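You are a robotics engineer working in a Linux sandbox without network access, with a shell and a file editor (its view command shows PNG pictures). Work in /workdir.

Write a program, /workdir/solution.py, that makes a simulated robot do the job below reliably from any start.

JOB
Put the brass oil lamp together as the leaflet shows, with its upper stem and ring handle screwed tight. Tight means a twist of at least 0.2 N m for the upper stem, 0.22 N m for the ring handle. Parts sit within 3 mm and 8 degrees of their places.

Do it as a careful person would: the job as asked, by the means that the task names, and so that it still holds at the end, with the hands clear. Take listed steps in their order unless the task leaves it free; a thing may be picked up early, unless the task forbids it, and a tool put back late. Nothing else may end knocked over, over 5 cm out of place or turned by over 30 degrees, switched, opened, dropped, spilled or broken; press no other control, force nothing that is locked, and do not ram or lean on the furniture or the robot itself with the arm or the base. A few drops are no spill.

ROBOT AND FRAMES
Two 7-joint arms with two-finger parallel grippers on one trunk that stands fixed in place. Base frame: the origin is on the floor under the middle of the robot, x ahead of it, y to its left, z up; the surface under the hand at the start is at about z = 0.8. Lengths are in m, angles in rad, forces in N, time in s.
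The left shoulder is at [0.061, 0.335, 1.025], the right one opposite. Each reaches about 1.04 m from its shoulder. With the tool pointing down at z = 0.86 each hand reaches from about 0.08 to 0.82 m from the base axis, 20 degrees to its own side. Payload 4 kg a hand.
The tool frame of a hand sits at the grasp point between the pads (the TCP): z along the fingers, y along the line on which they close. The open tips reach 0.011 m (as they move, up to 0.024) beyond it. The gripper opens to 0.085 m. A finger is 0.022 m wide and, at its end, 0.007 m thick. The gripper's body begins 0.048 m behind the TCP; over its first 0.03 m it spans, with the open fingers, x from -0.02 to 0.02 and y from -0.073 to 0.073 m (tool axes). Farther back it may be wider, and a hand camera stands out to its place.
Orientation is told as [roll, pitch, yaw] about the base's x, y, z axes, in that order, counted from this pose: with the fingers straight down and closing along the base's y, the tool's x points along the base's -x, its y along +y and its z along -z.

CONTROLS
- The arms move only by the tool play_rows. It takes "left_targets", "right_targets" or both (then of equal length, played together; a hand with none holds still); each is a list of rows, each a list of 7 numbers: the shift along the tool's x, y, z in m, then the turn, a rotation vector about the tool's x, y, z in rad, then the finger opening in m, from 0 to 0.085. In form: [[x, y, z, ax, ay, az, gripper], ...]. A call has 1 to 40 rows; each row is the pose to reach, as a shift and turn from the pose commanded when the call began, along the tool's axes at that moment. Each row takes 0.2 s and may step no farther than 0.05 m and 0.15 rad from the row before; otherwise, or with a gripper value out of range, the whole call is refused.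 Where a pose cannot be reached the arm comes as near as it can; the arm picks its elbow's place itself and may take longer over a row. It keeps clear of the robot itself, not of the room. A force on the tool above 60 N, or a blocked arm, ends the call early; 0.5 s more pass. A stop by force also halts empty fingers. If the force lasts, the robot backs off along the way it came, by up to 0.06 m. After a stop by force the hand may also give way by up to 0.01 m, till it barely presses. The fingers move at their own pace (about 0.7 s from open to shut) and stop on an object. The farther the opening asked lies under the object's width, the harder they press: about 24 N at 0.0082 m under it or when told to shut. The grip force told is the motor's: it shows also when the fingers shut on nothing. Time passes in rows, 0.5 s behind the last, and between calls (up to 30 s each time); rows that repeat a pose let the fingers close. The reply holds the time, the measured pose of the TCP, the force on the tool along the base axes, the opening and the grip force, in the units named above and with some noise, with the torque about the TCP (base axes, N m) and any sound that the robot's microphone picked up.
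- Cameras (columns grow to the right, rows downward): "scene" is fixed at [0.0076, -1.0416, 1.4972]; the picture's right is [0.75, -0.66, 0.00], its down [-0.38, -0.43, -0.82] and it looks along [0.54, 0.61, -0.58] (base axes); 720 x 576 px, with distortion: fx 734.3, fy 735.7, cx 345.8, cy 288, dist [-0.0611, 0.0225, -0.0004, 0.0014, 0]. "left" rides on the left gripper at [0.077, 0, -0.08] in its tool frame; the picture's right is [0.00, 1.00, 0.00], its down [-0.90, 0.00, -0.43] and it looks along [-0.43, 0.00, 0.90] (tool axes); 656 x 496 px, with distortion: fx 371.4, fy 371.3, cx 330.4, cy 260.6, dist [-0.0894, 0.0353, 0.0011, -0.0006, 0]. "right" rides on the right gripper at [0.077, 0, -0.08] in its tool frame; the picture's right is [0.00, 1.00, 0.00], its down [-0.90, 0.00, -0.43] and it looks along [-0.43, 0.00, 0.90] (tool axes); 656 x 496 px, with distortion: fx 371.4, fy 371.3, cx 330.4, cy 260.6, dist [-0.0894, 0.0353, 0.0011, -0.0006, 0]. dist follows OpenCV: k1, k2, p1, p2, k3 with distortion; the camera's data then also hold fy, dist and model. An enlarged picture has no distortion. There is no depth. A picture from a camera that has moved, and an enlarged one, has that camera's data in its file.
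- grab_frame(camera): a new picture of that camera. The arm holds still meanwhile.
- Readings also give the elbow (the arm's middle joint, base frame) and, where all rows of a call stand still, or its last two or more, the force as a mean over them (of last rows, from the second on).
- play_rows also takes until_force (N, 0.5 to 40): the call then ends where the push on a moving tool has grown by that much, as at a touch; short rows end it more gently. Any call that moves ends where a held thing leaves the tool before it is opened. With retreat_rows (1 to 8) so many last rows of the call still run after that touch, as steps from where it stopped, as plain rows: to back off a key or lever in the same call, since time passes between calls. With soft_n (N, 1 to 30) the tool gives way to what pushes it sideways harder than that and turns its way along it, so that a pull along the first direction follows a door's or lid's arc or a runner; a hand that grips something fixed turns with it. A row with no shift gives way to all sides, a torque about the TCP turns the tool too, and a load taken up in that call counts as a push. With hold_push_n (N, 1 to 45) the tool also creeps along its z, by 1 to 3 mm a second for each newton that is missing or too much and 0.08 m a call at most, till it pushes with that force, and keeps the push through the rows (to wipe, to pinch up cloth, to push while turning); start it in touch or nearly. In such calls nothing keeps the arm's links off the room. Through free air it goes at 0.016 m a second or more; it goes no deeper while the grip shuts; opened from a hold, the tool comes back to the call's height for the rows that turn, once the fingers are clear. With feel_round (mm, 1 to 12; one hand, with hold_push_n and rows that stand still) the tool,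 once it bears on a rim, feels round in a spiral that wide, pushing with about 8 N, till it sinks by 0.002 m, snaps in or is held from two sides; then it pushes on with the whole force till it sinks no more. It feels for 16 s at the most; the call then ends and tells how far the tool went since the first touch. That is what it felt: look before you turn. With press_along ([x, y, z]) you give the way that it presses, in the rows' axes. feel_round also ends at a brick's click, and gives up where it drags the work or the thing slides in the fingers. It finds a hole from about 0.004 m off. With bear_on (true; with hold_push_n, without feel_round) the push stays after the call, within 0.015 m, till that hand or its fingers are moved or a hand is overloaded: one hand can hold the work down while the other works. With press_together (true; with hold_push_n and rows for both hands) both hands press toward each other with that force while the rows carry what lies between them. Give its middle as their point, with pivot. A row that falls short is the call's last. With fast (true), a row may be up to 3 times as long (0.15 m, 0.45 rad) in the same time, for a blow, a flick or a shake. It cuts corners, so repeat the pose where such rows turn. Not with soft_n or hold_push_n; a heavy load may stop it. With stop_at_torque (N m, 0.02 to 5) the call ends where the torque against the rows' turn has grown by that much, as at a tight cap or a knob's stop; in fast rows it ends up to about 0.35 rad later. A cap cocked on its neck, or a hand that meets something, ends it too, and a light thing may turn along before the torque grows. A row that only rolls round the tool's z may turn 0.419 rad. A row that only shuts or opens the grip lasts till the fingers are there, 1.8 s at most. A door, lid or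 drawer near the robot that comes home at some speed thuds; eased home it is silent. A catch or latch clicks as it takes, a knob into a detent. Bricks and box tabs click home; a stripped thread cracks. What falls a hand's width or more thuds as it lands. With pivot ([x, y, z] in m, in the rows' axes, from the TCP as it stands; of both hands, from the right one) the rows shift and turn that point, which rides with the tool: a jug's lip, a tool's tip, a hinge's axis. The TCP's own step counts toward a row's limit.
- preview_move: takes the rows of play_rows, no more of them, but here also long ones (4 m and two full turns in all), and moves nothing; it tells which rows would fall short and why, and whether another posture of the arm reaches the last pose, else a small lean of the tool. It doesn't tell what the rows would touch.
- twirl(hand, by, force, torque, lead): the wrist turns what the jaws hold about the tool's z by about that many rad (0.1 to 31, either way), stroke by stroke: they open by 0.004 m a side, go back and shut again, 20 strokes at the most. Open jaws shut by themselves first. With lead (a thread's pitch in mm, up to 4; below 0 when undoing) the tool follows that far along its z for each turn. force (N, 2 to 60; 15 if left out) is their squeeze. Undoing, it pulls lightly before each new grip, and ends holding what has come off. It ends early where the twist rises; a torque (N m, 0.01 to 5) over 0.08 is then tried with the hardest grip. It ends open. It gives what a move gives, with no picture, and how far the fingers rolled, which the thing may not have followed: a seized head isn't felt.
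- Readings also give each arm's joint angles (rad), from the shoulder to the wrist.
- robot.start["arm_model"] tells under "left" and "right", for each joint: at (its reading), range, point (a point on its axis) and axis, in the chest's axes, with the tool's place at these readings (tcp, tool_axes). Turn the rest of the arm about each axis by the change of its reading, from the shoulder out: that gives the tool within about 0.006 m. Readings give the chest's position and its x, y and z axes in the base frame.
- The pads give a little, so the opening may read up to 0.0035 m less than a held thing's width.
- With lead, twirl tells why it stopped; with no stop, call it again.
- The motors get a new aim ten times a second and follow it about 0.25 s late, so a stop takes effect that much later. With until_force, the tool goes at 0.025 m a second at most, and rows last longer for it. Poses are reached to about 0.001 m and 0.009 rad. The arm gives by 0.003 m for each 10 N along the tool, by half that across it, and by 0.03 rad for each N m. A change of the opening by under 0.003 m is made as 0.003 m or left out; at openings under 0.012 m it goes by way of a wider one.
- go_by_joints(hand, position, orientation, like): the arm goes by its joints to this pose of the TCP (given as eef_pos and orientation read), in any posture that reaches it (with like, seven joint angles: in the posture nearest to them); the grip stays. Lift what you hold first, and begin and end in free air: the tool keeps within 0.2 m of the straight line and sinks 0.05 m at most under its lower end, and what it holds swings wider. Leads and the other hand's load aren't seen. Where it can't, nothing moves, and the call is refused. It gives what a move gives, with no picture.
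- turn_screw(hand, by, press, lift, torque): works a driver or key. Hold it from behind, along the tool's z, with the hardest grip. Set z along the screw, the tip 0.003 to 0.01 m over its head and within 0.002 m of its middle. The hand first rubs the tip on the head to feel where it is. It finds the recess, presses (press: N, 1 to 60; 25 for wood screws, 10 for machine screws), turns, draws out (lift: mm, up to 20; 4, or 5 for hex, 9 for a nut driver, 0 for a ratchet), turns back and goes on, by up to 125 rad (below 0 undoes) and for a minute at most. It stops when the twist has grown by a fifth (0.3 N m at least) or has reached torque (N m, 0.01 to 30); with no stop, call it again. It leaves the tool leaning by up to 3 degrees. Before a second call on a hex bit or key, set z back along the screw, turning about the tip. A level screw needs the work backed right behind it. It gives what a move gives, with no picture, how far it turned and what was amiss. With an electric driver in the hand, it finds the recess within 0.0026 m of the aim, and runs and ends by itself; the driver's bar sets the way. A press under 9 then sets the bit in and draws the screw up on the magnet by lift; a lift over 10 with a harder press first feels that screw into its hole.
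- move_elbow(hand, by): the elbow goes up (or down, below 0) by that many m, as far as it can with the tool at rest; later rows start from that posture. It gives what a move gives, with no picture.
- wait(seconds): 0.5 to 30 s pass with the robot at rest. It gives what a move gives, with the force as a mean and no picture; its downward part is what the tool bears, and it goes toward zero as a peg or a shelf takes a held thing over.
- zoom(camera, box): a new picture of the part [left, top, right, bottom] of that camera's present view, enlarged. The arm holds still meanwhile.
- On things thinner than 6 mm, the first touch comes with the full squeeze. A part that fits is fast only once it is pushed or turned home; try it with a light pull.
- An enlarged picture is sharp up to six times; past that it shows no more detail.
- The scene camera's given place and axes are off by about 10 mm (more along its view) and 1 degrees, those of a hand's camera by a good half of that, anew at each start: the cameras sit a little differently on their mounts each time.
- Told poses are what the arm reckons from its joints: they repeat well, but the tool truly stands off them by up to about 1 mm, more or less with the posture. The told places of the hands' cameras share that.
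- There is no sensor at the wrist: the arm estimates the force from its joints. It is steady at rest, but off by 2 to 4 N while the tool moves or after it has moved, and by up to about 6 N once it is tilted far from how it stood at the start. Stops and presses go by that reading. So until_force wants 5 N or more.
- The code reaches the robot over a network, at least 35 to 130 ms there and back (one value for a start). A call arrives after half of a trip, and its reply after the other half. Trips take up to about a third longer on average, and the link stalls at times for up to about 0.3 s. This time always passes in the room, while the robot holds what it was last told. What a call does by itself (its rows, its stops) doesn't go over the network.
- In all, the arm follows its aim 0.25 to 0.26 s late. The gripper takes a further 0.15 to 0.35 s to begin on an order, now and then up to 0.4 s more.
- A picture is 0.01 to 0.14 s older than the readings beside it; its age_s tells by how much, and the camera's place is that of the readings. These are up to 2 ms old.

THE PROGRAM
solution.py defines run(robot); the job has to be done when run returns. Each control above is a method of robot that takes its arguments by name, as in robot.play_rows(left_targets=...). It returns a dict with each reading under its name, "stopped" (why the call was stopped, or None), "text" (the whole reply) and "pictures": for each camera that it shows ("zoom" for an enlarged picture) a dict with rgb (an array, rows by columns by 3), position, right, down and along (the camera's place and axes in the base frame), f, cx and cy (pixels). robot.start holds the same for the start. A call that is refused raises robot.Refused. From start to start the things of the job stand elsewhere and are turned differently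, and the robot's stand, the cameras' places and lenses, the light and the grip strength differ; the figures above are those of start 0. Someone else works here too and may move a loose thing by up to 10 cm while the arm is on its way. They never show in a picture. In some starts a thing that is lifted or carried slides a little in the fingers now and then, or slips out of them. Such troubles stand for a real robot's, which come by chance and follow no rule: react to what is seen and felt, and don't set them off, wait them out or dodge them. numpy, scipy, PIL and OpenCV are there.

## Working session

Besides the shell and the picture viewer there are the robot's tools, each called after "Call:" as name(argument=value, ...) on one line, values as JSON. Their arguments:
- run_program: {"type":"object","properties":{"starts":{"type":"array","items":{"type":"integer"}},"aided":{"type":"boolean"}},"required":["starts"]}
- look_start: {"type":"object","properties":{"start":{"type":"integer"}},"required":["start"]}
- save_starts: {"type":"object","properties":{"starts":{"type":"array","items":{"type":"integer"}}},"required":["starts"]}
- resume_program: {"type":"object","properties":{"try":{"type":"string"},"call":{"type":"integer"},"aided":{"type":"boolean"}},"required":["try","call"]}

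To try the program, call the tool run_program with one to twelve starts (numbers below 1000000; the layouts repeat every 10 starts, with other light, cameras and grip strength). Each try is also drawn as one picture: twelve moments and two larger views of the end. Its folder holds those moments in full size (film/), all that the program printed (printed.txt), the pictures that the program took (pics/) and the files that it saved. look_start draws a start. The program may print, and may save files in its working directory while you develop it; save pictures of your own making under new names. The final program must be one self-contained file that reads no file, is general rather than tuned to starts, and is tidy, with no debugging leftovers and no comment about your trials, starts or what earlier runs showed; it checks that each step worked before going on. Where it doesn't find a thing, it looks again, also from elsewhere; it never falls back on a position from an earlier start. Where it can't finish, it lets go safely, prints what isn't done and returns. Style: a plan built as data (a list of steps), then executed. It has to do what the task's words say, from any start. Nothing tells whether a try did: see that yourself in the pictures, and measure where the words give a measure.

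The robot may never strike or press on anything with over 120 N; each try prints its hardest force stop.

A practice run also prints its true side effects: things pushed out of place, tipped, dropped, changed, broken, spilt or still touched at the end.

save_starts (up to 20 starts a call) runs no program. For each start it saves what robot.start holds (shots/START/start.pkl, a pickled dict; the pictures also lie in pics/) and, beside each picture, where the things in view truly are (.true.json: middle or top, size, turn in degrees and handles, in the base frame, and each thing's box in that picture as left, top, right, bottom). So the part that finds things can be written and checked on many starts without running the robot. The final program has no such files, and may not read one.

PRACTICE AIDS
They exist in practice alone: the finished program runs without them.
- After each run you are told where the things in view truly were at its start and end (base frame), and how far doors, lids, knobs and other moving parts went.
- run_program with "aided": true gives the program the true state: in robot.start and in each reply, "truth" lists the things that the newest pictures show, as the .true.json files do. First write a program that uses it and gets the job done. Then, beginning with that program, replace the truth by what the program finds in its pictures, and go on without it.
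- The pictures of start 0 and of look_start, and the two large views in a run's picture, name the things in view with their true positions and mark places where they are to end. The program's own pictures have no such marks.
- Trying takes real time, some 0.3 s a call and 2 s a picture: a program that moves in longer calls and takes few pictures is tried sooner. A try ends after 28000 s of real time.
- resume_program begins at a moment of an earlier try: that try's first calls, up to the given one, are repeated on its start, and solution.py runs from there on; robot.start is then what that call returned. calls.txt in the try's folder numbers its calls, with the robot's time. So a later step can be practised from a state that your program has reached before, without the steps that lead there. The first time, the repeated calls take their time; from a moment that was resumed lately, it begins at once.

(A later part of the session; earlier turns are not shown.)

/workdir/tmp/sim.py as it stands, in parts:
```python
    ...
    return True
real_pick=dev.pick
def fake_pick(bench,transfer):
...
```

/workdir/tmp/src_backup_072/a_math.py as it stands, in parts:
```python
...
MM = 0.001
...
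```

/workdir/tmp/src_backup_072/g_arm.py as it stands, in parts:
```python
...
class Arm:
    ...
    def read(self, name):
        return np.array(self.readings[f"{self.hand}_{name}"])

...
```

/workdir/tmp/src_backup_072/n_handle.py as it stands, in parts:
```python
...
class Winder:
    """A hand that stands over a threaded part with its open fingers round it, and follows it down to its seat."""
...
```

```bash
cd /workdir && python3 - <<'E'
s=open('tmp/sim.py').read()
if 'fake_start' not in s:
    s=s.replace("real_pick=dev.pick","real_start=dev.Winder.start_on\ndef fake_start(self):\n    self.arm.robot.width=self.thread.width*MM\n    return real_start(self)\ndev.Winder.start_on=fake_start\nreal_pick=dev.pick")
    open('tmp/sim.py','w').write(s)
E
(tmp/all.sh 56 89 'plan ring|SETB|come down False' > tmp/all_out.txt 2>&1 &) ; cat src/j_find.py src/q_run.py src/o_place.py
```

```text
# ---------------------------------------------------------------- where wide pictures show brass

PLAN_CELL = 2.5 * MM
LARGE = (PAN, FOOT, FONT, BAR)


@dataclass(eq=False)
class Site:
    """A place that deserves a close look, with the sorts of part that may lie there."""
    centre: np.ndarray
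    radius: float
    kinds: list
    views: list = field(default_factory=list)
    verdict: tuple = (None, None, 0.0)


def brass_plan(bench, views):
    """For each cell of the table's plan, how well the views agree that brass stands over it, and at what height."""
    heights = bench.table + np.arange(6, 50, 2.5) * MM
    total = np.zeros((len(heights), *field_points(PLAN_CELL).shape), np.uint16)
    for view in views:
        covered = np.zeros(view.size[::-1], np.uint8)
        for thing in bench.things:
            silhouette(view, *thing.body, covered)
        for layer, z in zip(total, heights):
            layer += onto_field(view, view.brass * (1 - covered[..., None]), z, PLAN_CELL)
    brass = total[..., 0] / np.maximum(total[..., 1], np.float32(640))
    brass *= heights[:, None, None] > bench.ground(np.dstack([field_points(PLAN_CELL), brass[0]])) + 4 * MM
    return brass.max(0), np.tensordot(heights, brass ** 6, 1) / (brass ** 6 + 1e-9).sum(0)


def footprint(points, shape):
    """Marks the cells of a plan under points that are given from its corner."""
    mask = np.zeros(shape, np.uint8)
    mask[tuple(np.clip((points[:, :2] / PLAN_CELL).round().astype(int), 0, np.array(shape) - 1).T)] = 1
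    return cv2.morphologyEx(mask, cv2.MORPH_CLOSE, np.ones((3, 3)))


def find_sites(bench, views, wanted):
    """Places where the wanted sorts of part may lie, the likeliest first."""
    plan, height = brass_plan(bench, views)
    spots, sites = np.dstack([field_points(PLAN_CELL), height]), []

    def claim(points):
        plan[cv2.dilate(footprint(points - (*FIELD_ORIGIN, 0), plan.shape), np.ones((5, 5))) > 0] = 0.3

    for thing in bench.things:
        claim(apply(thing.T, thing.kind.shape.cloud(2 * MM)))
    for kind in (kind for kind in LARGE if kind in wanted):
        matches = []
        for turn in spin(np.arange(0, 2 * np.pi / kind.turns, 4 * DEG) if kind.turns else np.zeros(1)):
            inside = footprint(apply(turn, kind.shape.cloud(2 * MM)) + 32 * PLAN_CELL, (65, 65))
            beside = cv2.dilate(inside, np.ones((7, 7))) - cv2.dilate(inside, np.ones((3, 3)))
            score = cv2.filter2D(plan, -1, inside / inside.sum() - beside / beside.sum())
            matches.append((score.max(), spots[np.unravel_index(score.argmax(), plan.shape)], turn))
        score, centre, turn = max(matches, key=lambda match: match[0])
        if score > 0.15:
            claim(apply(turn, kind.shape.cloud(2 * MM)) + centre)
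            sites.append(Site(np.r_[centre[:2], bench.ground(centre[None])[0] + kind.height / 2], kind.shape.radius + 0.012, [kind]))
    small, peaks = list(dict.fromkeys(kind for kind in wanted if kind not in LARGE)), []
    smooth = cv2.GaussianBlur(plan, (0, 0), 0.8) * (np.abs(bench.ground(spots) - bench.table) < 0.05)
    while small and smooth.max() > 0.55:
        top = np.unravel_index(smooth.argmax(), plan.shape)
        labels = ndimage.label(smooth > smooth[top] - 0.15)[0]
        blob = (labels == labels[top]) & (np.linalg.norm((spots - spots[top])[..., :2], axis=2) < 0.075)
        if ndimage.distance_transform_edt(blob).max() * PLAN_CELL < 0.033:
            centre = spots[blob].mean(0)
            near_mat = np.mean([bench.ground(centre[None], border)[0] > bench.table for border in (0.03, 0.06, 0.1, 0.15)])
            peaks.append((smooth[top] + 0.3 * near_mat, Site(centre, 0.05, small)))
        labels = ndimage.label(smooth > 0.5)[0]
        smooth[cv2.dilate(blob.astype(np.uint8), np.ones((5, 5))) > 0] = 0
        smooth[(labels == labels[top]) & (cv2.dilate(blob.astype(np.uint8), np.ones((13, 13))) > 0)] = 0
    return sites + [site for _, site in sorted(peaks, key=lambda peak: -peak[0])]


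@functools.cache
def resting(kind):
    """The rotations in which a sort of part stays put on a level top, the upright one first."""
    centre = kind.shape.cloud(2.5 * MM).mean(0)
    planes = ConvexHull(kind.shape.vertices - centre).equations
    under = -planes[:, :3] * planes[:, 3:]
    steady = planes[(under @ planes[:, :3].T + planes[:, 3]).max(1) < 0.05 * MM]
    for nudge in rot(np.r_[np.eye(3), -np.eye(3)] * 8 * DEG):
        met = (steady[:, :3] @ nudge @ planes[:, :3].T / -planes[:, 3]).argmax(1)
        steady = steady[angle_between(planes[met, :3], steady[:, :3]) < 35 * DEG]
    downs = [-UP]
    for down in steady[np.argsort(-steady[:, 3]), :3]:
        alike = spin(np.arange(0, 1, 1 / (kind.turns or 72)) * 2 * np.pi)[:, :3, :3] @ down
        alike = np.r_[alike, alike * (1, 1, -1)] if kind.flips else alike
        if kind is not FOOT and angle_between(alike[:, None], downs).min() > 20 * DEG:
            downs.append(down if kind.turns else np.array([0, -np.hypot(*down[:2]), down[2]]))
    return [swing(down, -UP) for down in downs]


# ---------------------------------------------------------------- telling which part lies at a site, and how

LOOSE, LEVEL = (4 * MM,) * 3 + (0.2,) * 3, (4 * MM,) * 3 + (0.004, 0.004, 0.2)


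class Outlines:
    """The brass in a site's pictures on a coarse grid, for trying silhouettes against."""
    HALF, SHIFT = 80, 40

    def __init__(self, bench, site):
        self.site, self.cell = site, site.radius / 50
        self.steps = np.mgrid[-24:25:1.5, -24:25:1.5, -18:25:1.5].reshape(3, -1).T * self.cell
        self.maps, size = [], 2 * self.HALF
        known = [apply(T, shape.cloud(1.5 * MM)) for shape, T in bench.bodies()[len(bench.mats):]
                 if np.linalg.norm(apply(T, shape.middle) - site.centre) < shape.radius + 3 * site.radius]
        for view in site.views:
            uv, depth = view.project(site.centre)
            scale = depth / view.K[0, 0] / self.cell
            crop = cv2.warpAffine(cv2.blur(view.brass, (max(1, round(1 / scale)),) * 2),
                                  np.c_[np.eye(2) * scale, self.HALF - uv * scale], (size, size)) / np.float32(255)

            def cells(points, view=view, uv=uv, scale=scale):
                return ((view.project(points)[0] - uv) * scale).round().astype(int)

            evidence = 2 * crop[..., 0] - crop[..., 1]
            for points in known:
                evidence *= 1 - self.splat(cells(points) + self.HALF, (size, size))
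            moved = np.clip(cells(site.centre + self.steps) + self.SHIFT, 0, 2 * self.SHIFT)
            self.maps.append((cells, np.pad(evidence, size), moved @ (1, 2 * self.SHIFT + 1)))

    @staticmethod
    def splat(cells, size):
        mask = np.zeros((size[1] + 4, size[0] + 4), np.float32)
        mask[tuple((cells[((cells >= 0) & (cells < size)).all(1)] + 2).T[::-1])] = 1
        return cv2.morphologyEx(mask, cv2.MORPH_CLOSE, np.ones((3, 3)))[2:-2, 2:-2]

    def match(self, kind, R, middle):
        """Where a part so turned covers most brass and least else: that area, its share of the silhouette and the pose."""
        cloud = kind.shape.cloud(1.5 * MM if kind not in LARGE else 2 * MM)
        points = (cloud[(cloud[:, 2] >= kind.brass[0] * MM) & (cloud[:, 2] <= kind.brass[1] * MM)] - kind.shape.middle) @ R.T + middle
        total, area = 0, 0
        for cells, evidence, moved in self.maps:
            at = cells(points) - cells(middle)
            low, size = at.min(0), np.ptp(at, axis=0) + 1
            mask, (x, y) = self.splat(at - low, size), low + 3 * self.HALF - self.SHIFT
            window = evidence[y:y + size[1] + 2 * self.SHIFT, x:x + size[0] + 2 * self.SHIFT]
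            total, area = total + cv2.matchTemplate(window, mask, cv2.TM_CCORR).ravel()[moved], area + mask.sum()
        best = total.argmax()
        return Match(kind, total[best], total[best] / area, R, self.site.centre + self.steps[best])

    def climb(self, match):
        """Turns a match while that makes it better."""
        axes = np.eye(3)[:3 if match.kind.turns else 2]
        for angle in np.array([20, 20, 10, 10, 5]) * DEG * min(1, 0.04 / match.kind.shape.radius):
            tried = [self.match(match.kind, match.R @ turn, match.middle) for turn in rot(np.r_[axes, -axes] * angle)]
            match = max([match, *tried], key=lambda match: match.area)
        return match


@dataclass
class Match:
    kind: Kind
    area: float
    share: float
    R: np.ndarray
    middle: np.ndarray


def attitudes(kind, R):
    """Rotations that stand for all the ways in which a part may rest so."""
    on_end = abs(R[2, 2]) > 0.999
    period = 2 * np.pi / kind.turns if on_end and kind.turns else 2 * np.pi
    count = 1 if on_end and not kind.turns else int(np.ceil(period / np.clip(8 * MM / kind.shape.radius, 6 * DEG, 30 * DEG)))
    return spin(np.arange(count) * period / count)[:, :3, :3] @ R


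def settled(bench, kind, T, views, slack, without=()):
    """A guess at a part's pose, fitted to its close pictures."""
    guess = Guess(kind.shape, T, slack)
    fit([guess], views, bench.bodies(without), np.multiply((3, 2, 1.2, 0.7, 0.5), 2 if kind in LARGE else 1), 0.7 * MM)
    return guess


def recognise(bench, site):
    """The missing part that best explains a site's pictures and how well they bear it out, or (None, 0)."""
    kinds = [kind for kind in site.kinds if kind in bench.missing]
    if len(site.views) < 2 or not kinds:
        return None, 0.0
    outlines, level, free = Outlines(bench, site), [], []
    for kind, R in ((kind, R) for kind in kinds for R in resting(kind)):
        tried = sorted((outlines.match(kind, R, site.centre) for R in attitudes(kind, R)), key=lambda match: -match.area)
        level += tried[:1] + [match for match in tried if angle_between(match.R[:, 2], tried[0].R[:, 2]) > 120 * DEG][:1]
    most = max(100, *(match.area for match in level))
    for match in sorted((outlines.climb(match) for match in level if match.area > 0.55 * most), key=lambda match: -match.area):
        if not any(other.kind is match.kind and angle_between(other.R[:, 2], match.R[:, 2]) < 12 * DEG for other in free):
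            free.append(match)
    free = [match for match in free if match.area > 0.7 * free[0].area][:8]
    rated = []
    for match in free + [match for match in level if match.area > 0.5 * most and any(match.kind is other.kind for other in free)]:
        on_end = abs(match.R[2, 2]) > 0.9999
        guess = settled(bench, match.kind, pose(match.R, match.middle - match.R @ match.kind.shape.middle), site.views,
                        LEVEL if on_end else LOOSE)
        evidence = (guess.borne.sum() - 0.3 * guess.shown.sum()) * (1 + 0.1 * on_end + 0.1 * (guess.T[2, 2] > 0.8))
        rated.append((evidence, guess.support, Thing(match.kind, guess.T)))
    for view in site.views:
        view.forget()
    note('rated', site.centre / MM, len(site.views), *[(t.kind.name, np.degrees(np.arccos(min(1, t.T[2, 2]))), e / MM, s) for e, s, t in sorted(rated, key=lambda r: -r[0])[:3]])  # dev
    _, support, thing = max(rated, key=lambda entry: entry[0], default=(0, 0.0, None))
    return thing, support


def verdict(bench, site):
    """What recognise makes of a site; it is asked again only where something has changed."""
    near = [thing for thing in bench.things if np.linalg.norm(thing.middle - site.centre) < thing.kind.shape.radius + 1.5 * site.radius]
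    known, thing, _ = site.verdict
    if known != (len(site.views), near) or (thing and thing.kind not in bench.missing):
        site.verdict = (len(site.views), near), *recognise(bench, site)
    return site.verdict[1:]


def overlaps(bench, thing):
    """Whether a thing would lie in the place of a known one."""
    tree = cKDTree(apply(thing.T, thing.kind.shape.cloud(3 * MM)))
    others = [apply(other.T, other.kind.shape.cloud(3 * MM)) for other in bench.things if other is not thing]
    return any((tree.query(points, distance_upper_bound=0.01)[0] < 2.5 * MM).sum() > 0.2 * min(tree.n, len(points)) for points in others)


def accept(bench, sites):
    """Notes the parts that the pictures of these sites bear out, the clearest first; gives the sites that are left."""
    for least in (0.62, 0.55, 0.5, 0.47):
        for site in list(sites):
            thing, support = verdict(bench, site)
            if support > least and not overlaps(bench, thing):
                bench.add(thing)
                sites = [other for other in sites if other is not site]
    return sites


# ---------------------------------------------------------------- carrying out the plan

ATTEMPTS = 7


def get_bearings(bench, arms, step):
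    """Frees the hands from tight places, and looks for the parts that have gone astray or that a step needs."""
    for arm in arms.values():
        withdraw(arm)
    if bench.drop_lost() or step.kind in bench.missing:
        search(bench, arms)


def next_step(bench):
    return next((step for step in PLAN if step not in bench.done), None)


def carry_out(bench, arms):
    """Does the steps in their order; after a setback it goes back to the first one that is not done."""
    setbacks = dict.fromkeys(PLAN, 0)
    while step := next_step(bench):
        try:
            get_bearings(bench, arms, step)
            step = next_step(bench)
            bench.done[step] = step.action(bench, arms, step)
            bench.tried.clear()
            checkpoint("s%d" % PLAN.index(step), (bench, arms))  # dev
        except Trouble as trouble:
            print(f"Setback ({step}): {trouble}")
            note("SETBACK", step, trouble), checkpoint("trouble", (bench, arms))  # dev
            setbacks[step] += 1
            if setbacks[step] == ATTEMPTS:
                raise


def give_up(bench, arms):
    """Puts down what the hands hold and takes them away."""
    for arm in arms.values():
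        with contextlib.suppress(Trouble):
            withdraw(arm)
        for unload in (put_away, put_straight_down):
            with contextlib.suppress(Trouble):
                if arm.load:
                    unload(bench, arm)
        with contextlib.suppress(Trouble):
            if arm.rest is not None:
                make_way(bench, arm)


def run(robot):
    robot = Recorder(robot)  # dev
    bench, readings = Bench(), dict(robot.start)
    arms = {hand: Arm(robot, hand, readings) for hand in HANDS}
    arms["left"].other, arms["right"].other = arms["right"], arms["left"]
    readings.pop("pictures")  # dev
    try:
        survey(bench, arms)
        checkpoint("survey", (bench, arms))  # dev
        carry_out(bench, arms)
        print("The lamp is together.")
    except Trouble as trouble:
        give_up(bench, arms)
        print(f"Gave up: {trouble}. Not done: {'; '.join(str(step) for step in PLAN if step not in bench.done)}.")


# ---------------------------------------------------------------- room on the table

RING_TOP, FOOT_ROOM = 0.285, 0.075
YAWS = spin(np.arange(24) * np.pi / 12)


def lamp_spot(bench, arms):
    """A place for the foot on the bare table, near enough for a hand to come straight down on the lamp's top.

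    Where the foot stands now will do if that is nearly as good as any.
    """
    y, back = (g.ravel() for g in np.meshgrid(np.arange(-0.16, 0.161, 0.005), np.arange(0.075, 0.26, 0.005)))
    spots = np.c_[np.polyval(bench.edge, y) + back, y, np.full(len(y), bench.table)]
    away = np.linalg.norm(spots - bench.part(FOOT).T[:3, 3], axis=1)
    cost = np.min([arm.chain.postures(tool_pose(spots + RING_TOP * UP, 0, 0))[1].min(1) for arm in arms.values()], 0)
    cost += 0.6 * ramp(back, 0.11, 0.075) + 2 * np.abs(y - bench.part(FOOT).T[1, 3]) - 0.2 * (away < 4 * MM)
    cost[bench.ground(spots, FOOT.shape.high[0] + 5 * MM) > bench.table] = np.inf
    if len(bench.clutter):
        cost += 5 * ramp(cKDTree(bench.clutter[:, :2]).query(spots[:, :2])[0], 0.2, 0.08) ** 2
    for thing in bench.things:
        if thing.kind is not FOOT:
            room = reach_of(thing, spots)
            cost += 0.6 * (room < FOOT_ROOM) + 0.15 * ramp(room, FOOT_ROOM + 0.03, FOOT_ROOM)
    if np.isinf(cost.min()):
        raise Trouble("the table has no free place for the foot within reach")
    return spots[cost.argmin()]


def reach_of(thing, spots):
    """How near a thing comes to each of these spots, seen from above."""
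    return cKDTree(apply(thing.T, thing.kind.shape.cloud(3 * MM))[:, :2]).query(spots[..., :2])[0]


def free_spots(bench, thing, count=4):
    """Level places with room round them where a thing can be put for a while, each with its cost."""
    radius, grid = thing.kind.shape.radius, field_points(0.015).reshape(-1, 2)
    spots = np.c_[grid, bench.ground(np.c_[grid, grid[:, 0]], radius + 3 * MM)]
    points = np.concatenate([bench.clutter] + [apply(T, shape.cloud(6 * MM)) for shape, T in bench.bodies([thing])[len(bench.mats):]])
    room = np.minimum(cKDTree(points[:, :2]).query(grid)[0], np.linalg.norm(grid - bench.spot[:2], axis=1) - FOOT_ROOM - 0.01) - radius
    inside = spots[:, 0] - np.polyval(bench.edge, spots[:, 1]) - radius
    cost = 2 * ramp(room, 0.07, 0.005) ** 2 + ramp(inside, 0.08, 0.02) + 3 * np.abs(spots[:, 0] - 0.58) + np.linalg.norm(spots - thing.middle, axis=1)
    level = spots[:, 2] == bench.ground(spots, -min(radius + 3 * MM, 0.04))
    cost[(room < 0.005) | (inside < 0.02) | (np.abs(spots[:, 1]) > 0.42) | (spots[:, 0] > 0.8) | ~level] = np.inf
    for _ in range(count):
        if np.isfinite(cost.min()):
            spot = spots[cost.argmin()]
            yield spot, cost.min()
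            cost[np.linalg.norm(spots - spot, axis=1) < 0.08] = np.inf


def table_goals(bench, thing):
    """Free places on the table for a thing, with the poses in which it can rest there; the more upright the better."""
    kind = thing.kind
    for spot, cost in free_spots(bench, thing):
        lying = [grounded(bench, kind, R @ turn[:3, :3], spot) for R in resting(kind)[kind in (WICK, SHADE):]
                 for turn in look_alikes(kind, 1)[:None if kind.turns and abs(R[2, 2]) < 0.99 else 1]]
        poses = np.concatenate([pose(p=spot) @ YAWS @ pose(p=-spot) @ T for T in lying])
        poses = poses[bench.above_ground(poses, kind.shape.vertices) > -1 * MM]
        yield Goal(poses, 0.03, lambda tools, costs=cost + 3 * angle_between(poses[:, :3, 2], UP): costs)
```

```bash
cd /workdir && cat src/m_look.py src/l_moves.py src/x_dev.py
```

```text
# ---------------------------------------------------------------- the survey, and close looks at single parts

SURVEY = ((0.52, 0.42, 0, 35), (0.69, 0.40, -25, 30), (0.70, 0.22, 0, 30), (0.61, 0.03, -25, 27),
          (0.50, 0.02, 45, 35), (0.55, 0.20, 80, 15), (0.45, 0.20, 0, 55), (0.56, 0.30, -70, 20))
SURVEY_HEIGHT, PARKED = 0.33, (0.40, 0.45, 0.36)


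def survey_poses(bench, arm):
    side = SIDE[arm.hand]
    return [tool_pose((x, y * side, bench.table + SURVEY_HEIGHT), yaw * side * DEG, tilt * DEG) for x, y, yaw, tilt in SURVEY]


def survey(bench, arms):
    """Pictures the table in pairs from many sides, sets the cameras by that and maps what stands there."""
    for arm in arms.values():
        parked = tool_pose(np.multiply(PARKED, (1, SIDE[arm.hand], 1)) + bench.table * UP, 0, 25 * DEG)
        arm.line(shifted(arm.T, (parked - arm.T)[:3, 3] * (0, 0, 1)), 0.04)
        arm.rest = posture_for(arm, parked)
    firsts, seconds = [], []
    for arm in arms.values():
        make_way(bench, arm.other)
        for tool in survey_poses(bench, arm):
            q = posture_for(arm, tool)
            if q is not None:
                go_evenly(arm, q)
                firsts.append(arm.frame())
                arm.line(arm.T @ pose(p=0.04 * SIDE[arm.hand] * EY), 0.04)
                seconds.append(arm.frame())
                keep(firsts[-1], "survey"), keep(seconds[-1], "survey")  # dev
    bench.table = calibrate(arms, firsts, bench.table)
    for arm in arms.values():
        balance(arm, firsts, bench.table)
    clouds = [stereo_points(a, arms[b.hand].correct(b)) for a, b in zip(firsts, seconds)]
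    bench.mats, bench.edge = find_mats(firsts, bench.table), find_edge(clouds, bench.table)
    relief = find_relief(firsts, clouds, bench.table)
    bench.clutter = clutter_points(bench, relief)
    take_stock(bench, arms, firsts, 4)
    bench.clutter = clutter_points(bench, relief)


def search(bench, arms):
    """Pictures the table anew, strikes off what no longer lies where it did, and looks for all that is missing."""
    wide = []
    for arm in sorted(arms.values(), key=lambda arm: -effort(arm.q, arm.rest)):
        get_ready(bench, arm)
        for tool in survey_poses(bench, arm):
            postures = (posture_for(arm, shifted(tool, rise * UP)) for rise in (0.0, 0.05))
            if look_from(bench, arm, (q for q in postures if q is not None and Space(bench, arm).room(q[None])[0] > Space.MARGIN)):
                wide.append(arm.frame())
                keep(wide[-1], "wide")  # dev
    for thing in bench.loose:
        thing.lost = thing not in [arm.load for arm in arms.values()] and brassiness(thing, wide) < 0.45
        note("brassiness", thing.kind.name, brassiness(thing, wide))  # dev
    bench.drop_lost()
    take_stock(bench, arms, wide, 4, [site_of(thing) for thing in bench.unseated])


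def site_of(thing):
    return Site(thing.middle, max(0.05, thing.kind.shape.radius + 0.012), [thing.kind])


def find_again(bench, arms, thing):
    """Looks afresh at a thing that may have rolled or toppled."""
    bench.things.remove(thing)
    take_stock(bench, arms, [], 2, [site_of(thing)])


def brassiness(thing, views):
    """How much like brass these views show the place of a thing."""
    points = apply(thing.T, thing.kind.shape.cloud(3 * MM))
    samples = [view.brass[tuple(uv[view.inside(uv)].astype(int).T[::-1])] for view in views for uv in [view.project(points)[0]]]
    brass, shown = np.concatenate(samples).sum(0) + 255.0
    return brass / shown


def get_ready(bench, arm):
    """Clears the way and the sight for an arm that is to look about."""
    make_way(bench, arm.other)
    if not arm.load:
        arm.fingers(WIDE_OPEN)


def take_stock(bench, arms, wide, rounds, hints=()):
    """Has close looks where wide pictures hint at missing parts, and notes those that are there."""
    seen = []
    for _ in range(rounds):
        sites = [next((old for old in seen if np.linalg.norm(old.centre - site.centre) < 8 * MM and site.kinds[0] in old.kinds), site)
                 for site in find_sites(bench, wide, bench.missing)]
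        sites = [site for site in (*hints, *sites) if site not in seen or (site.verdict[2] > 0.3 and len(site.views) < 6)]
        sites = sites[:len(bench.missing) + 1]
        note("sites", len(sites), [k.name for k in bench.missing])  # dev
        examine(bench, arms, sites)
        seen = accept(bench, sites + [site for site in seen if site not in sites])
        if not bench.missing or not sites:
            break


def shows(bench, arm, camera, point, radius):
    """Whether a hand's camera at this pose has the ball about a point in its picture, clear of the fingers and of tall things."""
    x = apply(inv(camera), point)
    fingers = apply(inv(CAMERA), finger_shape(round(arm.gap / MM)).cloud(4 * MM))
    tall = bench.clutter[np.linalg.norm(bench.clutter - point, axis=1) > 2 * radius + 0.03]
    in_the_way = cKDTree(np.linspace(point, camera[:3, 3], 40)).query(tall, distance_upper_bound=0.02)[0] < 0.6 * radius
    return ((np.abs(x[:2]) + radius < x[2] * np.array([0.85, 0.62])).all() and in_the_way.sum() < 6
            and angle_between(fingers, x).min() * x[2] > radius)


def examine(bench, arms, sites):
    """Takes close pictures of each site from sides that are new to it."""
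    def novelty(site, towards):
        return np.min([angle_between(towards, view.eye - site.centre) for view in site.views] + [towards[..., 0] + 9], 0)

    def adds_to(site, arm, tool):
        camera = tool @ CAMERA
        return (shows(bench, arm, camera, site.centre, min(0.5 * site.radius, 0.04))
                and novelty(site, unit(camera[:3, 3] - site.centre)) > 22 * DEG)

    middle = np.mean([T[1, 3] for _, T in bench.mats] or [0.0])
    wanted = {site: max(3, len(site.views) + 2) for site in sites}
    for arm in sorted(arms.values(), key=lambda arm: -effort(arm.q, arm.rest)):
        own = [site for site in sites if (site.centre[1] > middle) == (arm.hand == "left")]
        while own := [site for site in own if len(site.views) < wanted[site]]:
            seed = min(own, key=lambda site: (len(site.views), np.linalg.norm(site.centre - np.mean([s.centre for s in own], 0))))
            had = len(seed.views)
            get_ready(bench, arm)
            postures = vantages(bench, arm, seed.centre, 0.04, (0.33, 0.38, 0.28) if len(own) > 2 else (0.26, 0.32, 0.38),
                                lambda towards: 2 * np.abs(towards[:, 2] - 0.72) + 4 * ramp(novelty(seed, towards), 65 * DEG, 15 * DEG))
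            look_from(bench, arm, (q for q in postures if adds_to(seed, arm, arm.chain.forward(q[None])[0][0])))
            for site in own:
                if adds_to(site, arm, arm.T):
                    site.views.append(arm.zoom(site.centre, site.radius))
                    keep(site.views[-1], "site", centre=site.centre, radius=site.radius, kinds=[k.name for k in site.kinds])  # dev
            own = [site for site in own if site is not seed or len(site.views) > had]


def zoom_on(arm, points, border=8 * MM):
    """An enlarged picture that holds these points."""
    centre = (points.min(0) + points.max(0)) / 2
    return arm.zoom(centre, 1.1 * np.linalg.norm(points - centre, axis=1).max() + border)


def grounded(bench, kind, R, middle):
    """The pose in which a part so turned rests on the table or mat with its middle over a point."""
    T = pose(R, middle - R @ kind.shape.middle)
    low = apply(T, kind.shape.vertices)
    return shifted(T, UP * (bench.ground(low, 0.0) - low[:, 2]).max())


# ---------------------------------------------------------------- getting about and choosing where to look from

OUTLOOKS = tool_pose((0, 0, 0), *np.reshape(np.meshgrid(np.arange(16) * np.pi / 8,
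                                                       np.array([-50, -30, -10, 15, 35, 55, 75]) * DEG), (2, -1)))
CLEAR_OF_FINGERS = unit((0, -0.2, 1))


def find_way(space, q):
    """Takes an arm round everything to a posture's tool pose, by a new way whenever it strays; tells whether there was one."""
    arm, goal = space.arm, space.arm.chain.forward(q[None])[0][0]
    for _ in range(4):
        route = space.route(arm.q, q)
        if route is None:
            break
        if all(go_evenly(arm, node) for node in route[1:]) or len(between(arm.T, goal, 0.015)) == 1:
            return True
    return False


def travel(bench, arm, q):
    """Takes an arm to a posture; one that it fails to get to is shunned from then on."""
    try:
        if not find_way(Space(bench, arm), q):
            raise Trouble("there is no free way for the arm")
    except Trouble as trouble:
        arm.shunned += [] if isinstance(trouble, Slip) else [q]
        raise


def make_way(bench, arm):
    if effort(arm.q, arm.rest) > 0.25:
        travel(bench, arm, arm.rest)


def posture_for(arm, tool):
    """An easy posture near the present one that reaches a pose, or None."""
    (q,), (costs,) = arm.chain.postures(tool[None])
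    best = np.argmin(costs + 0.15 * effort(q, arm.q))
    path = arm.chain.follow(q[best], [tool]) if np.isfinite(costs[best]) else None
    return None if path is None else path[-1]


def vantages(bench, arm, centre, radius, distances, worth, without=(), haste=0.35):
    """Free postures in which an arm's camera sees the ball about centre, the best first.

    worth gives a cost for each direction from there to the camera.
    """
    cameras = OUTLOOKS @ CAMERA
    towards, points = -cameras[:, :3, :3] @ CLEAR_OF_FINGERS, bench.cloud([*without, arm.load], 6 * MM) - centre
    along = points @ towards.T
    in_the_way = (along > radius) & (along < max(distances)) & ((points ** 2).sum(1)[:, None] - along ** 2 < (0.8 * radius) ** 2)
    cost = worth(towards) + 3 * np.minimum(in_the_way.sum(0) * (3 * MM / radius) ** 2, 1)
    tools = np.concatenate([shifted(OUTLOOKS, centre + distance * towards - cameras[:, :3, 3]) for distance in distances])
    q, strain = arm.chain.postures(tools)
    cost = np.concatenate([cost + 0.3 * n for n in range(len(distances))])
    cost += 12 * np.maximum((centre[1] - tools[:, 1, 3]) * SIDE[arm.hand], 0)
    total = strain + haste * effort(q, arm.q) + cost[:, None]
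    space = Space(bench, arm)
    for k in np.argsort(total.min(1))[:min(40, np.isfinite(total.min(1)).sum())]:
        path = arm.chain.follow(q[k, total[k].argmin()], tools[k:k + 1])
        if path is not None and space.room(path)[0] > Space.MARGIN:
            yield path[0]


def look_from(bench, arm, postures):
    """Goes to the first of these postures to which there is a free way; tells whether there was one."""
    space = Space(bench, arm)
    return any(find_way(space, q) for q in itertools.islice(postures, 5))


def choose_rest(bench, arm, spot):
    """Has an arm wait from now on at its own side, where its camera watches the lamp at this spot."""
    wanted = unit((-0.3, SIDE[arm.hand], 0.55))
    places = vantages(bench, arm, spot + 0.18 * UP, 0.03, (0.38, 0.42), lambda towards: 4 * angle_between(towards, wanted),
                      [bench.part(FOOT)], haste=0.0)
    arm.rest = next(places, arm.rest)


# ================================================================ development only
import pickle, time, os, sys, glob
np.seterr(all='ignore')
np.set_printoptions(precision=2, suppress=True, linewidth=200)
def keep(view, tag, **more):
    d = {k: v for k, v in view.__dict__.items() if k not in ("layers", "brass")}
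    d["rgb"] = cv2.imencode(".png", view.rgb)[1]
    with open("views.pkl", "ab") as f:
        pickle.dump((tag, d, dict(more, call=Recorder.count)), f)
    return view
def _fmt(w):
    if isinstance(w, (float, np.floating)): return "%.2f" % w
    if isinstance(w, (list, tuple)): return "(" + " ".join(map(_fmt, w)) + ")"
    return str(w)
def note(*words):
    with open("log.txt", "a") as f:
        print("#", Recorder.count, "cpu%.0f" % time.process_time(), *map(_fmt, words), file=f)
class Recorder:
    count = 0
    def __init__(self, robot):
        self.robot, self.Refused, self.start = robot, robot.Refused, robot.start
    def __getattr__(self, control):
        def call(**a):
            hand = a.get("hand") or a.get("camera") or ("left" if "left_targets" in a else "right")
            rows = a.get(hand + "_targets")
            opts = {k: (np.round(v, 3).tolist() if not isinstance(v, (str, bool)) else v) for k, v in a.items() if "targets" not in k and k not in ("hand", "camera", "like", "orientation")}
            what = f"{control} {hand[0]} " + (f"n{len(rows)} {np.array(rows[-1]) * (1000, 1000, 1000, 57.3, 57.3, 57.3, 1000)} " if rows else "") + str(opts or "")
            try:
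                r = getattr(self.robot, control)(**a)
            except self.robot.Refused as e:
                print("R", what, "REFUSED", e, file=open("log.txt", "a")); raise
            Recorder.count += 1
            with open("log.txt", "a") as f:
                if hand + "_eef_pos" in r:
                    g = lambda n: np.array(r[f"{hand}_{n}"])
                    print(Recorder.count, "t%.0f" % r["time"], what, "->", g("eef_pos") * 1000, "F", g("force").round(1), "M", g("moment"), "gap %.1f/%.0f" % (g("finger_gap") * 1000, g("finger_force")), (r["stopped"] or "").replace("the force on the tool changed by as much as was asked", "TOUCH").replace("; the commanded pose now lies on the row's line, as far along as the tool got", ""), file=f)
                    known = ("time:", "left_", "right_", "chest", "truth", "left joints allow", "right joints allow", "stopped in row")
                    rest = [l for l in r["text"].split("\n") if l.strip() and not l.startswith(known)]
                    if rest: print("    TEXT", " | ".join(rest)[:600], file=f)
                else:
                    print(Recorder.count, what, file=f)
            return r
        return call
class _P(pickle.Pickler):
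    def persistent_id(self, o):
        if isinstance(o, Kind): return ("kind", o.name)
        if isinstance(o, Recorder): return ("robot",)
        if isinstance(o, Step): return ("step", PLAN.index(o))
        if isinstance(o, type) and o.__module__ == Kind.__module__: return ("class", o.__name__)
    def reducer_override(self, o):
        if type(o).__module__ == Kind.__module__ and not isinstance(o, type) and not callable(o):
            return (object.__new__, (type(o),), {k: v for k, v in o.__dict__.items() if k not in ("layers", "brass", "pictures")})
        return NotImplemented
def checkpoint(name, state):
    note("CHECKPOINT", name)
    with open(f"state_{Recorder.count:04d}_{name}.pkl", "wb") as f:
        _P(f).dump(state)
def restore(path, robot):
    class U(pickle.Unpickler):
        def persistent_load(self, p):
            return robot if p[0] == "robot" else PLAN[p[1]] if p[0] == "step" else globals()[p[1]] if p[0] == "class" else next(k for k in KINDS if k.name == p[1])
    Recorder.count = int(os.path.basename(path).split("_")[1])
    out = U(open(path, "rb")).load()
    out[0].__dict__.setdefault("tried", []), out[0].__dict__.setdefault("unseated", [])
    for t in out[0].things: t.__dict__.setdefault("wound", 0.0)
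    for a in out[1].values(): a.__dict__.setdefault("camera_slide", np.eye(4)), a.__dict__.setdefault("trail", []), a.__dict__.setdefault("shunned", [])
    return out
def describe(transfer):
    def one(st):
        z = st.tool[:3, 2]
        return 'tilt %.0f az %.0f camz %.2f open %.0f c %.2f' % (np.degrees(np.arccos(np.clip(-z[2], -1, 1))), np.degrees(np.arctan2(z[1], z[0])), st.tool[2, 0], st.opening * 1000, st.cost)
    def margin():
        best = -9
        for w, _, low, high in transfer.thing.kind.grips:
            if abs(w * MM - transfer.width) < 1e-6:
                x, _, z = apply(inv(transfer.hold), np.outer(np.linspace(low, high, 5) * MM, UP)).T
                best = max(best, np.median(on_pad(x, z - fingertip(w * MM))) / MM)
        return best
    return transfer and '%s %.2f w%.0f/m%.1f | %s | %s' % (transfer.arm.hand, transfer.cost, transfer.width * 1000, margin(), one(transfer.pick), one(transfer.place))
def upgrade(bench, arms):
    """old pickles"""
    bench.done = {}
    for a in arms.values(): a.stance = a.origin = None
    for t in bench.things: t.host, t.lost = None, False
    for step in PLAN:
        c = [t for t in bench.things if t.kind is step.kind and getattr(t, "mounted", False)]
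        if c and step.action is mount:
            t = min(c, key=lambda t: np.linalg.norm(t.T[:3, 3] - apply(bench.part(step.host).T, np.array(step.seat) * MM)))
            t.host = bench.part(step.host); bench.done[step] = t
            if t.kind is WICK: t.T = t.host.T @ pose(p=np.array(step.seat) * MM)
        elif c: bench.done[step] = c[0]
    return bench, arms
def spy(arm):
    """aided runs: the true turns of the lamp's parts"""
    if "truth" in arm.readings or getattr(spy, "on", False):
        arm.other.zoom(arm.T[:3, 3] - 0.05 * UP, 0.12)
        note("TRUE", *["%s %.0f z%.0f" % (t["name"].split()[-1], t["yaw"], t["centre"][2] * 1000) for t in arm.readings["truth"] if t["name"].split()[-1] in ("foot", "font", "stem", "bar", "handle", "lid", "holder")])
```

```bash
cd /workdir && sleep 100; cat tmp/all_out.txt tmp/a.txt tmp/b.txt | cut -c1-200
```

```text
5 ok cpu 81 calls 382 plans 16 setbacks 0
8 ok cpu 84 calls 382 plans 16 setbacks 0
```

```bash
cd /workdir && cat src/g_arm.py src/h_bench.py
```

```text
# ---------------------------------------------------------------- one arm of the robot

class Trouble(Exception):
    """A move or a check went wrong."""


class Slip(Trouble):
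    """The held thing has left the fingers."""


class Refusal(Trouble):
    """The robot would not do as it was told, and has not moved."""


TOOL_DOWN = np.diag([-1.0, 1.0, -1.0])
LOST_HOLD = "left the tool"


def tool_pose(p, yaw, tilt):
    """The tool leaning toward the heading yaw by tilt, with its camera on the upper side."""
    R = spin(np.add(yaw, np.pi))[..., :3, :3] @ TOOL_DOWN @ rot(np.multiply.outer(tilt, EY))
    return pose(R, p)


def between(A, B, step, turn=0.12):
    """Evenly spaced poses on the straight way from A to B, without A."""
    shift, twist = B[:3, 3] - A[:3, 3], rotvec(B[:3, :3] @ A[:3, :3].T)
    count = int(max(1, np.ceil(np.linalg.norm(shift) / step), np.ceil(np.linalg.norm(twist) / turn)))
    share = np.arange(1, count + 1)[:, None] / count
    return pose(rot(share * twist) @ A[:3, :3], A[:3, 3] + share * shift)


def rolling(by, step):
    """The shifts and turns that roll a tool about its own axis."""
    return np.outer(np.linspace(0, by, 1 + int(np.ceil(abs(by) / step)))[1:], (0, 0, 0, 0, 0, 1))


class Arm:
    def __init__(self, robot, hand, readings):
        self.robot, self.hand, self.readings = robot, hand, readings
        chest = pose(np.array(readings["chest axes"]).T, readings["chest position"])
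        self.chain = Chain(readings["arm_model"][hand], chest, SIDE[hand])
        self.lens = {key: readings["pictures"][hand][key] for key in ("f", "cx", "cy", "dist")}
        self.mount, self.camera_slide, self.camera_offset, self.offset = np.eye(4), np.eye(4), np.zeros(3), np.zeros(3)
        self.grip, self.gain = WIDE_OPEN, np.ones(3, np.float32)
        self.trail, self.shunned = [], []
        self.load = self.hold = self.origin = self.stance = self.other = self.rest = None

    def read(self, name):
        return np.array(self.readings[f"{self.hand}_{name}"])

    @property
    def told(self):
        return pose(Rotation.from_euler("xyz", self.read("orientation")).as_matrix() @ TOOL_DOWN, self.read("eef_pos"))

    @property
    def T(self):
        return shifted(self.told, self.offset)

    @property
    def q(self):
        return self.read("joint angles")

    @property
    def gap(self):
        return float(self.read("finger_gap"))

    @property
    def body(self):
        return finger_shape(round(self.gap / MM), None), self.T

    @property
    def roll_left(self):
        """How far the last joint can still roll the tool clockwise."""
        return self.chain.limit[6, 1] - self.q[6] * np.sign(self.chain.axes[6] @ self.chain.home[:3, 2])

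    def call(self, control, **arguments):
        """Uses a control, and checks that nothing has stopped it but what was asked to."""
        try:
            reply = getattr(self.robot, control)(**arguments)
        except self.robot.Refused as refusal:
            raise Refusal(f"{control} was refused: {refusal}") from None
        self.readings.update({key: value for key, value in reply.items() if key != "pictures"})
        stopped, thing = reply.get("stopped") or "", self.load
        if thing:
            thing.T = self.T @ self.hold
            if LOST_HOLD in stopped or (self.gap < 2 * MM and thing.kind is not SHADE):
                self.load, thing.lost = None, True
                raise Slip(f"the {thing.kind.name} slipped out of the fingers")
        if stopped and LOST_HOLD not in stopped and not {"until_force", "stop_at_torque", "feel_round"} & set(arguments):
            raise Trouble(f"the {self.hand} arm was stopped: {stopped}")
        return reply

    def targets(self, steps):
        return {f"{self.hand}_targets": np.c_[steps, np.full(len(steps), self.grip)].tolist()}

    def play(self, steps, **options):
        """Plays rows of shifts and turns; tells whether a touch or a twist ended them."""
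        stopped = self.call("play_rows", **self.targets(steps), **options)["stopped"]
        return bool(stopped) and LOST_HOLD not in stopped

    def rows(self, tools, **options):
        """Takes the tool through these poses; tells whether a touch stopped it."""
        for first in range(0, len(tools), 40):
            D = inv(tools[first - 1] if first else self.T) @ tools[first:first + 40]
            if self.play(np.c_[D[:, :3, 3], rotvec(D[:, :3, :3])], **options):
                return True
        if np.linalg.norm((tools[-1] - self.T)[:3, 3]) > 12 * MM:
            raise Trouble(f"the {self.hand} arm fell short")
        return False

    def line(self, goal, step=0.02, **options):
        return self.rows(between(self.T, goal, step), **options)

    def roll(self, by, step, **options):
        """Turns the tool about its own axis; tells whether a twist stopped it."""
        return self.play(rolling(by, step), **options)

    def can_roll(self, by):
        """Whether the wrist, helped by the elbow, can turn the tool so far about its own axis."""
        return "fall short" not in self.call("preview_move", **self.targets(rolling(by, 0.4)))["text"]

    def fingers(self, opening):
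        opening = float(np.clip(opening, 0, WIDE_OPEN))
        if opening != self.grip:
            self.grip = opening
            self.play(np.zeros((1, 6)))
            if self.readings["stopped"]:
                self.play(np.zeros((1, 6)))

    def swing_to(self, q):
        """Goes by the joints to this posture."""
        T = self.chain.forward(q[None])[0][0]
        angles = Rotation.from_matrix(T[:3, :3] @ TOOL_DOWN).as_euler("xyz")
        self.call("go_by_joints", hand=self.hand, position=T[:3, 3].tolist(), orientation=angles.tolist(), like=q.tolist())

    def correct(self, view):
        view.T = shifted(view.told @ self.camera_slide @ self.mount, self.camera_offset + self.offset)
        view.tool, view.gain = shifted(view.told_tool, self.offset), self.gain
        return view

    def frame(self):
        picture = self.call("grab_frame", camera=self.hand)["pictures"][self.hand]
        return self.correct(View(picture, self.hand, self.gap, self.told))

    def zoom(self, centre, radius):
        """An enlarged picture of the ball about centre."""
        lens, size = self.lens, np.array([656, 496])
        x = apply(inv(self.T @ CAMERA @ self.mount), centre)
        uv = x[:2] / max(x[2], 0.03)
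        spread = min(uv @ uv, 1.5)
        uv = uv * (1 + lens["dist"][0] * spread + lens["dist"][1] * spread ** 2) * lens["f"] + (lens["cx"], lens["cy"])
        half = np.clip(lens["f"] * radius / max(x[2], 0.03), 41, 248) * size / size[1]
        uv = np.clip(uv, half, size - half)
        box = np.r_[uv - half, uv + half].round().astype(int).tolist()
        picture = self.call("zoom", camera=self.hand, box=box)["pictures"]["zoom"]
        return self.correct(View(picture, self.hand, self.gap, self.told))


# ---------------------------------------------------------------- what stands on the table, and ways round it

MAT_THICKNESS = 14 * MM
SHADE_BLOCK = Shape(prism(oblong(8, 13.5), 0, 13))
FIELD_ORIGIN, FIELD_SIZE = np.array([0.36, -0.64]), np.array([0.70, 1.28])


class Bench:
    """The table with its mats, the lamp's parts and everything else that is in the way."""

    def __init__(self):
        self.table, self.edge = 0.8, (0.0, 0.0)
        self.mats, self.blocks, self.things, self.unseated = [], [], [], []
        self.clutter, self.spot, self.done, self.tried = np.empty((0, 3)), None, {}, []

    def part(self, kind):
        return next(thing for thing in self.things if thing.kind is kind)

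    @property
    def loose(self):
        return [thing for thing in self.things if thing not in self.done.values()]

    @property
    def missing(self):
        """The sorts of part whose place is not known, once for each piece."""
        return [kind for kind in KINDS for _ in range(kind.count - sum(thing.kind is kind for thing in self.things))]

    def add(self, thing):
        """Notes a part, and the block that holds it if it is a standing shade."""
        self.things.append(thing)
        T = pose(spin(heading(thing.T))[:3, :3], (*thing.T[:2, 3], self.table + MAT_THICKNESS))
        known = any(np.linalg.norm((block - T)[:2, 3]) < 0.01 for _, block in self.blocks)
        if thing.kind is SHADE and thing.T[2, 2] > 0.95 and not known:
            self.blocks.append((SHADE_BLOCK, T))

    def move(self, part, T):
        """Notes where a part stands; those that it bears go with it."""
        for thing in self.things:
            if thing.host is part:
                self.move(thing, T @ inv(part.T) @ thing.T)
        part.T = T

    def slide_lamp(self, by):
        foot = self.part(FOOT)
        self.move(foot, shifted(foot.T, by * (1, 1, 0)))

    def with_clutter(self, clutter):
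        bench = copy.copy(self)
        bench.clutter = clutter
        return bench

    def trimmed(self, point, trim):
        """This bench with the clutter, whose outline errs on the large side, set back from a point by trim."""
        return self.with_clutter(self.clutter + trim * unit((self.clutter - point) * (1, 1, 0)))

    def drop_lost(self):
        """Strikes off the parts that have gone astray and the steps done with them; tells whether there were any.

        Those from the lamp may still hang near their seats, so these places are kept in mind till they are found.
        """
        lost = [thing for thing in self.things if thing.lost]
        self.things = [thing for thing in self.things if not thing.lost]
        self.done = {step: thing for step, thing in self.done.items() if thing not in lost}
        self.unseated = [thing for thing in (*self.unseated, *lost) if thing.host and thing.kind in self.missing]
        return bool(lost)

    def ground(self, points, border=3 * MM):
        """The height of the table or mat under these points."""
        unseen = (np.abs(points[..., 1]) > FIELD_SIZE[1] / 2) | (points[..., 0] > FIELD_ORIGIN[0] + FIELD_SIZE[0] - 0.05)
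        height = self.table + np.where(points[..., 0] > np.polyval(self.edge, points[..., 1]) - 0.02, 0.33 * unseen, -0.15)
        for shape, T in self.mats:
            over = (np.abs(apply(inv(T), points)[..., :2]) < shape.high[:2] + border).all(-1)
            height[over] = self.table + MAT_THICKNESS
        return height

    def bodies(self, without=()):
        return self.mats + self.blocks + [thing.body for thing in self.things if thing not in without]

    def cloud(self, without=(), cell=3 * MM):
        bodies = self.bodies(without)[len(self.mats):]
        y = np.arange(-0.6, 0.6, 0.01)
        edges = [np.c_[np.polyval(self.edge, y) - 0.01, y, self.table + 0 * y]]
        edges += [apply(T, shape.edge_at[shape.edge_at[:, 2] > 0.013][::2]) for shape, T in self.mats]
        return np.concatenate([self.clutter, *edges] + [apply(T, shape.cloud(cell)) for shape, T in bodies])

    def above_ground(self, tools, points):
        """For each tool pose, how high the lowest of these points of the tool stands."""
        at = points @ np.swapaxes(tools[:, :3, :3], 1, 2) + tools[:, None, :3, 3]
        return (at[..., 2] - self.ground(at)).min(1)


class Space:
    """The free space round one arm, as the bench stands now."""
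    MARGIN = 22 * MM

    def __init__(self, bench, arm):
        self.bench, self.arm = bench, arm
        unseated = [apply(thing.T, thing.kind.shape.cloud(6 * MM)) for thing in bench.unseated if thing.kind in bench.missing]
        self.points = np.concatenate([bench.cloud([arm.load], 6 * MM), self.of_arm(arm.other, arm.other.q), *unseated])
        self.tree = cKDTree(self.points)
        self.load = apply(arm.hold, arm.load.kind.shape.cloud(8 * MM)) if arm.load else np.empty((0, 3))
        self.gap = max(arm.gap, arm.grip)
        self.headroom = max((kind.height for kind in bench.missing), default=0.0)

    @staticmethod
    def of_arm(arm, q, spare=0.0):
        """Points round an arm and its hand, with room to spare."""
        shell = unit([d for d in itertools.product((-1, 0, 1), repeat=3) if any(d)])
        links = arm.chain.spine(q[None])[0][:, None] + (0.075 + spare) * shell
        hand = apply(arm.chain.forward(q[None])[0][0], hand_corners(WIDE_OPEN))[::3, None] + (0.035 + spare) * shell[::2]
        return thin_out(np.concatenate([links.reshape(-1, 3), hand.reshape(-1, 3)]), 0.015)

    def distance(self, points, most):
        return np.minimum(self.tree.query(points, distance_upper_bound=most)[0], most).min(-1, initial=most)

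    def rooms(self, q):
        """How far hand, load and arm stay from the things and from the ground, in rows with a column for each posture."""
        tools, spine = self.arm.chain.forward(q)[0], self.arm.chain.spine(q)
        load = self.load @ np.swapaxes(tools[:, :3, :3], 1, 2) + tools[:, None, :3, 3]
        return np.array([hand_room(tools, self.gap, self.points), self.distance(load, 0.03),
                         self.bench.above_ground(tools, np.r_[hand_corners(self.gap), self.load]) - self.headroom,
                         self.distance(spine, 0.1) - 0.06, (spine[..., 2] - self.bench.ground(spine)).min(1) - 0.06])

    def room(self, q):
        return self.rooms(q).min(0)

    def raised(self, q):
        """Postures with the tool drawn back or lifted from where it is at q, and drawn in as far as the reach asks."""
        chain = self.arm.chain
        T = chain.forward(q[None])[0][0]
        inward = unit((apply(chain.chest, chain.shoulder) - T[:3, 3]) * (1, 1, 0))
        rises = self.bench.table + np.array([0.12, 0.2, 0.3, 0.4]) - T[2, 3]
        for shift in [-0.06 * T[:3, 2], 0.04 * UP, *np.outer(rises[rises > 0.05], UP)]:
            for back in (0.0, 0.04, 0.09, 0.16):
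                path = chain.follow(q, between(T, shifted(T, shift + back * inward), 0.06))
                if path is not None and np.isfinite(chain.strain(path[-1])):
                    yield path[-1]
                    break

    def scattered(self, start, goal, count=6000):
        """Postures strewn ever wider round the straight way from start to goal, clear of the trunk and over the table."""
        chain, chance = self.arm.chain, np.random.default_rng(len(self.arm.trail))
        q = start + (goal - start) * chance.random((count, 1)) + chance.normal(0, np.linspace(0.3, 0.8, count)[:, None], (count, 7))
        tools, _, joints = chain.forward(q)
        within = (np.abs(tools[:, :3, 3] - (0.6, 0.25 * chain.side, self.bench.table + 0.35)) < (0.28, 0.35, 0.25)).all(1)
        return q[np.isfinite(chain.strain(q)) & within & (joints[:, 5, 0] > 0.25) & (joints[:, 3, 1] * chain.side > 0.2)][:400]

    def route(self, start, goal):
        """Postures from start to goal between which the joints may go evenly, or None."""
        chain = self.arm.chain
        ends = chain.forward(np.array([start, goal]))[0][:, :3, 3]
        rooms = self.rooms(np.array([start, goal]))[:, None]
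        at_ends = np.minimum(rooms, np.maximum(rooms.min(0), 8 * MM)) - 3 * MM
        widening = 0.1 + 0.3 * ramp(at_ends, 0, -20 * MM)

        def advance(a, b):
            """The last posture with room round it on the way from a to b; near the ends less room will do."""
            q = np.linspace(a, b, 3 + int(np.abs(b - a) @ (30, 30, 25, 25, 14, 14, 5)))
            away = np.linalg.norm(chain.forward(q)[0][:, None, :3, 3] - ends, axis=-1)
            needed = np.minimum((at_ends + widening * away).min(2), self.MARGIN)
            for first in range(1, len(q), 12):
                tight = (self.rooms(q[first:first + 12]) < needed[:, first:first + 12]).any(0)
                if tight.any():
                    return q[max(first + tight.argmax() - 2, 0)]
            return b

        def grow(tree, target):
            way = min(tree, key=lambda way: effort(way[-1], target))
            tree.append([*way, advance(way[-1], target)])
            return tree[-1]

        def shortened(way):
            far = next(k for k in range(len(way) - 1, 0, -1) if k == 1 or advance(way[0], way[k]) is way[k])
            return [way[0], *(shortened(way[far:]) if far < len(way) - 1 else way[-1:])]

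        if advance(start, goal) is goal:
            return [start, goal]
        trees = [[[end]] + [[end, q] for q in self.raised(end) if advance(end, q) is q] for end in (start, goal)]
        for out, home in sorted(itertools.product(*trees), key=lambda pair: way_length(pair[0] + pair[1][::-1]))[1:]:
            if advance(out[-1], home[-1]) is home[-1]:
                return out + home[::-1]
        for target in (*self.raised((start + goal) / 2), *self.arm.trail[:-7:-1], *self.scattered(start, goal)):
            for side in (0, 1):
                grown = grow(trees[side], target)
                met = grow(trees[1 - side], grown[-1])
                if met[-1] is grown[-1]:
                    return shortened((grown + met[-2::-1])[::1 - 2 * side])
        return None


def way_length(postures):
    return sum(effort(a, b) + 0.3 for a, b in zip(postures, postures[1:]))


def effort(a, b):
    """A measure of the way between postures."""
    return np.linalg.norm((b - a) * (1, 1, 1, 1, 0.7, 0.7, 0.5), axis=-1)


def go_evenly(arm, goal):
    """Takes the arm towards a posture with all joints moving evenly; tells whether it has kept to that way."""
    start = arm.q
    arm.trail.append(start)
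    pieces = int(np.ceil(np.abs(goal - start) @ (1, 1, 1, 1, 0.6, 0.6, 0.2) / 2.5))
    for q in np.linspace(start, goal, pieces + 1)[1:]:
        hop(arm, q)
        if effort(arm.q, q) > 0.4:
            note("strayed", arm.q - q)  # dev
            return False
    return True


def hop(arm, q):
    """Goes to a posture by rows if they lead there as well, else by the joints."""
    tools = arm.chain.forward(np.linspace(arm.q, q, 3 + int(10 * np.abs(q - arm.q).sum())))[0]
    tools = shifted(tools, arm.T[:3, 3] - tools[0, :3, 3])
    by_rows = arm.chain.follow(arm.q, tools[1::3]) if np.abs(q - arm.q).max() < 0.9 else None
    if by_rows is None or np.abs(by_rows[-1] - q).max() > 0.2:
        with contextlib.suppress(Refusal):
            return arm.swing_to(q)
    arm.rows(spaced(tools))


def spaced(tools, step=0.03, turn=0.11):
    """Poses along a path, as far apart as a row may go."""
    D = inv(tools[:-1]) @ tools[1:]
    length = np.maximum(np.linalg.norm(D[:, :3, 3], axis=1) / step, np.linalg.norm(rotvec(D[:, :3, :3]), axis=1) / turn)
    total = np.r_[0, np.cumsum(length + 1e-6)]
    at = np.linspace(0, total[-1], int(total[-1]) + 2)[1:]
    return pose(Slerp(total, Rotation.from_matrix(tools[:, :3, :3]))(at).as_matrix(),
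                np.stack([np.interp(at, total, tools[:, k, 3]) for k in range(3)], 1))
```

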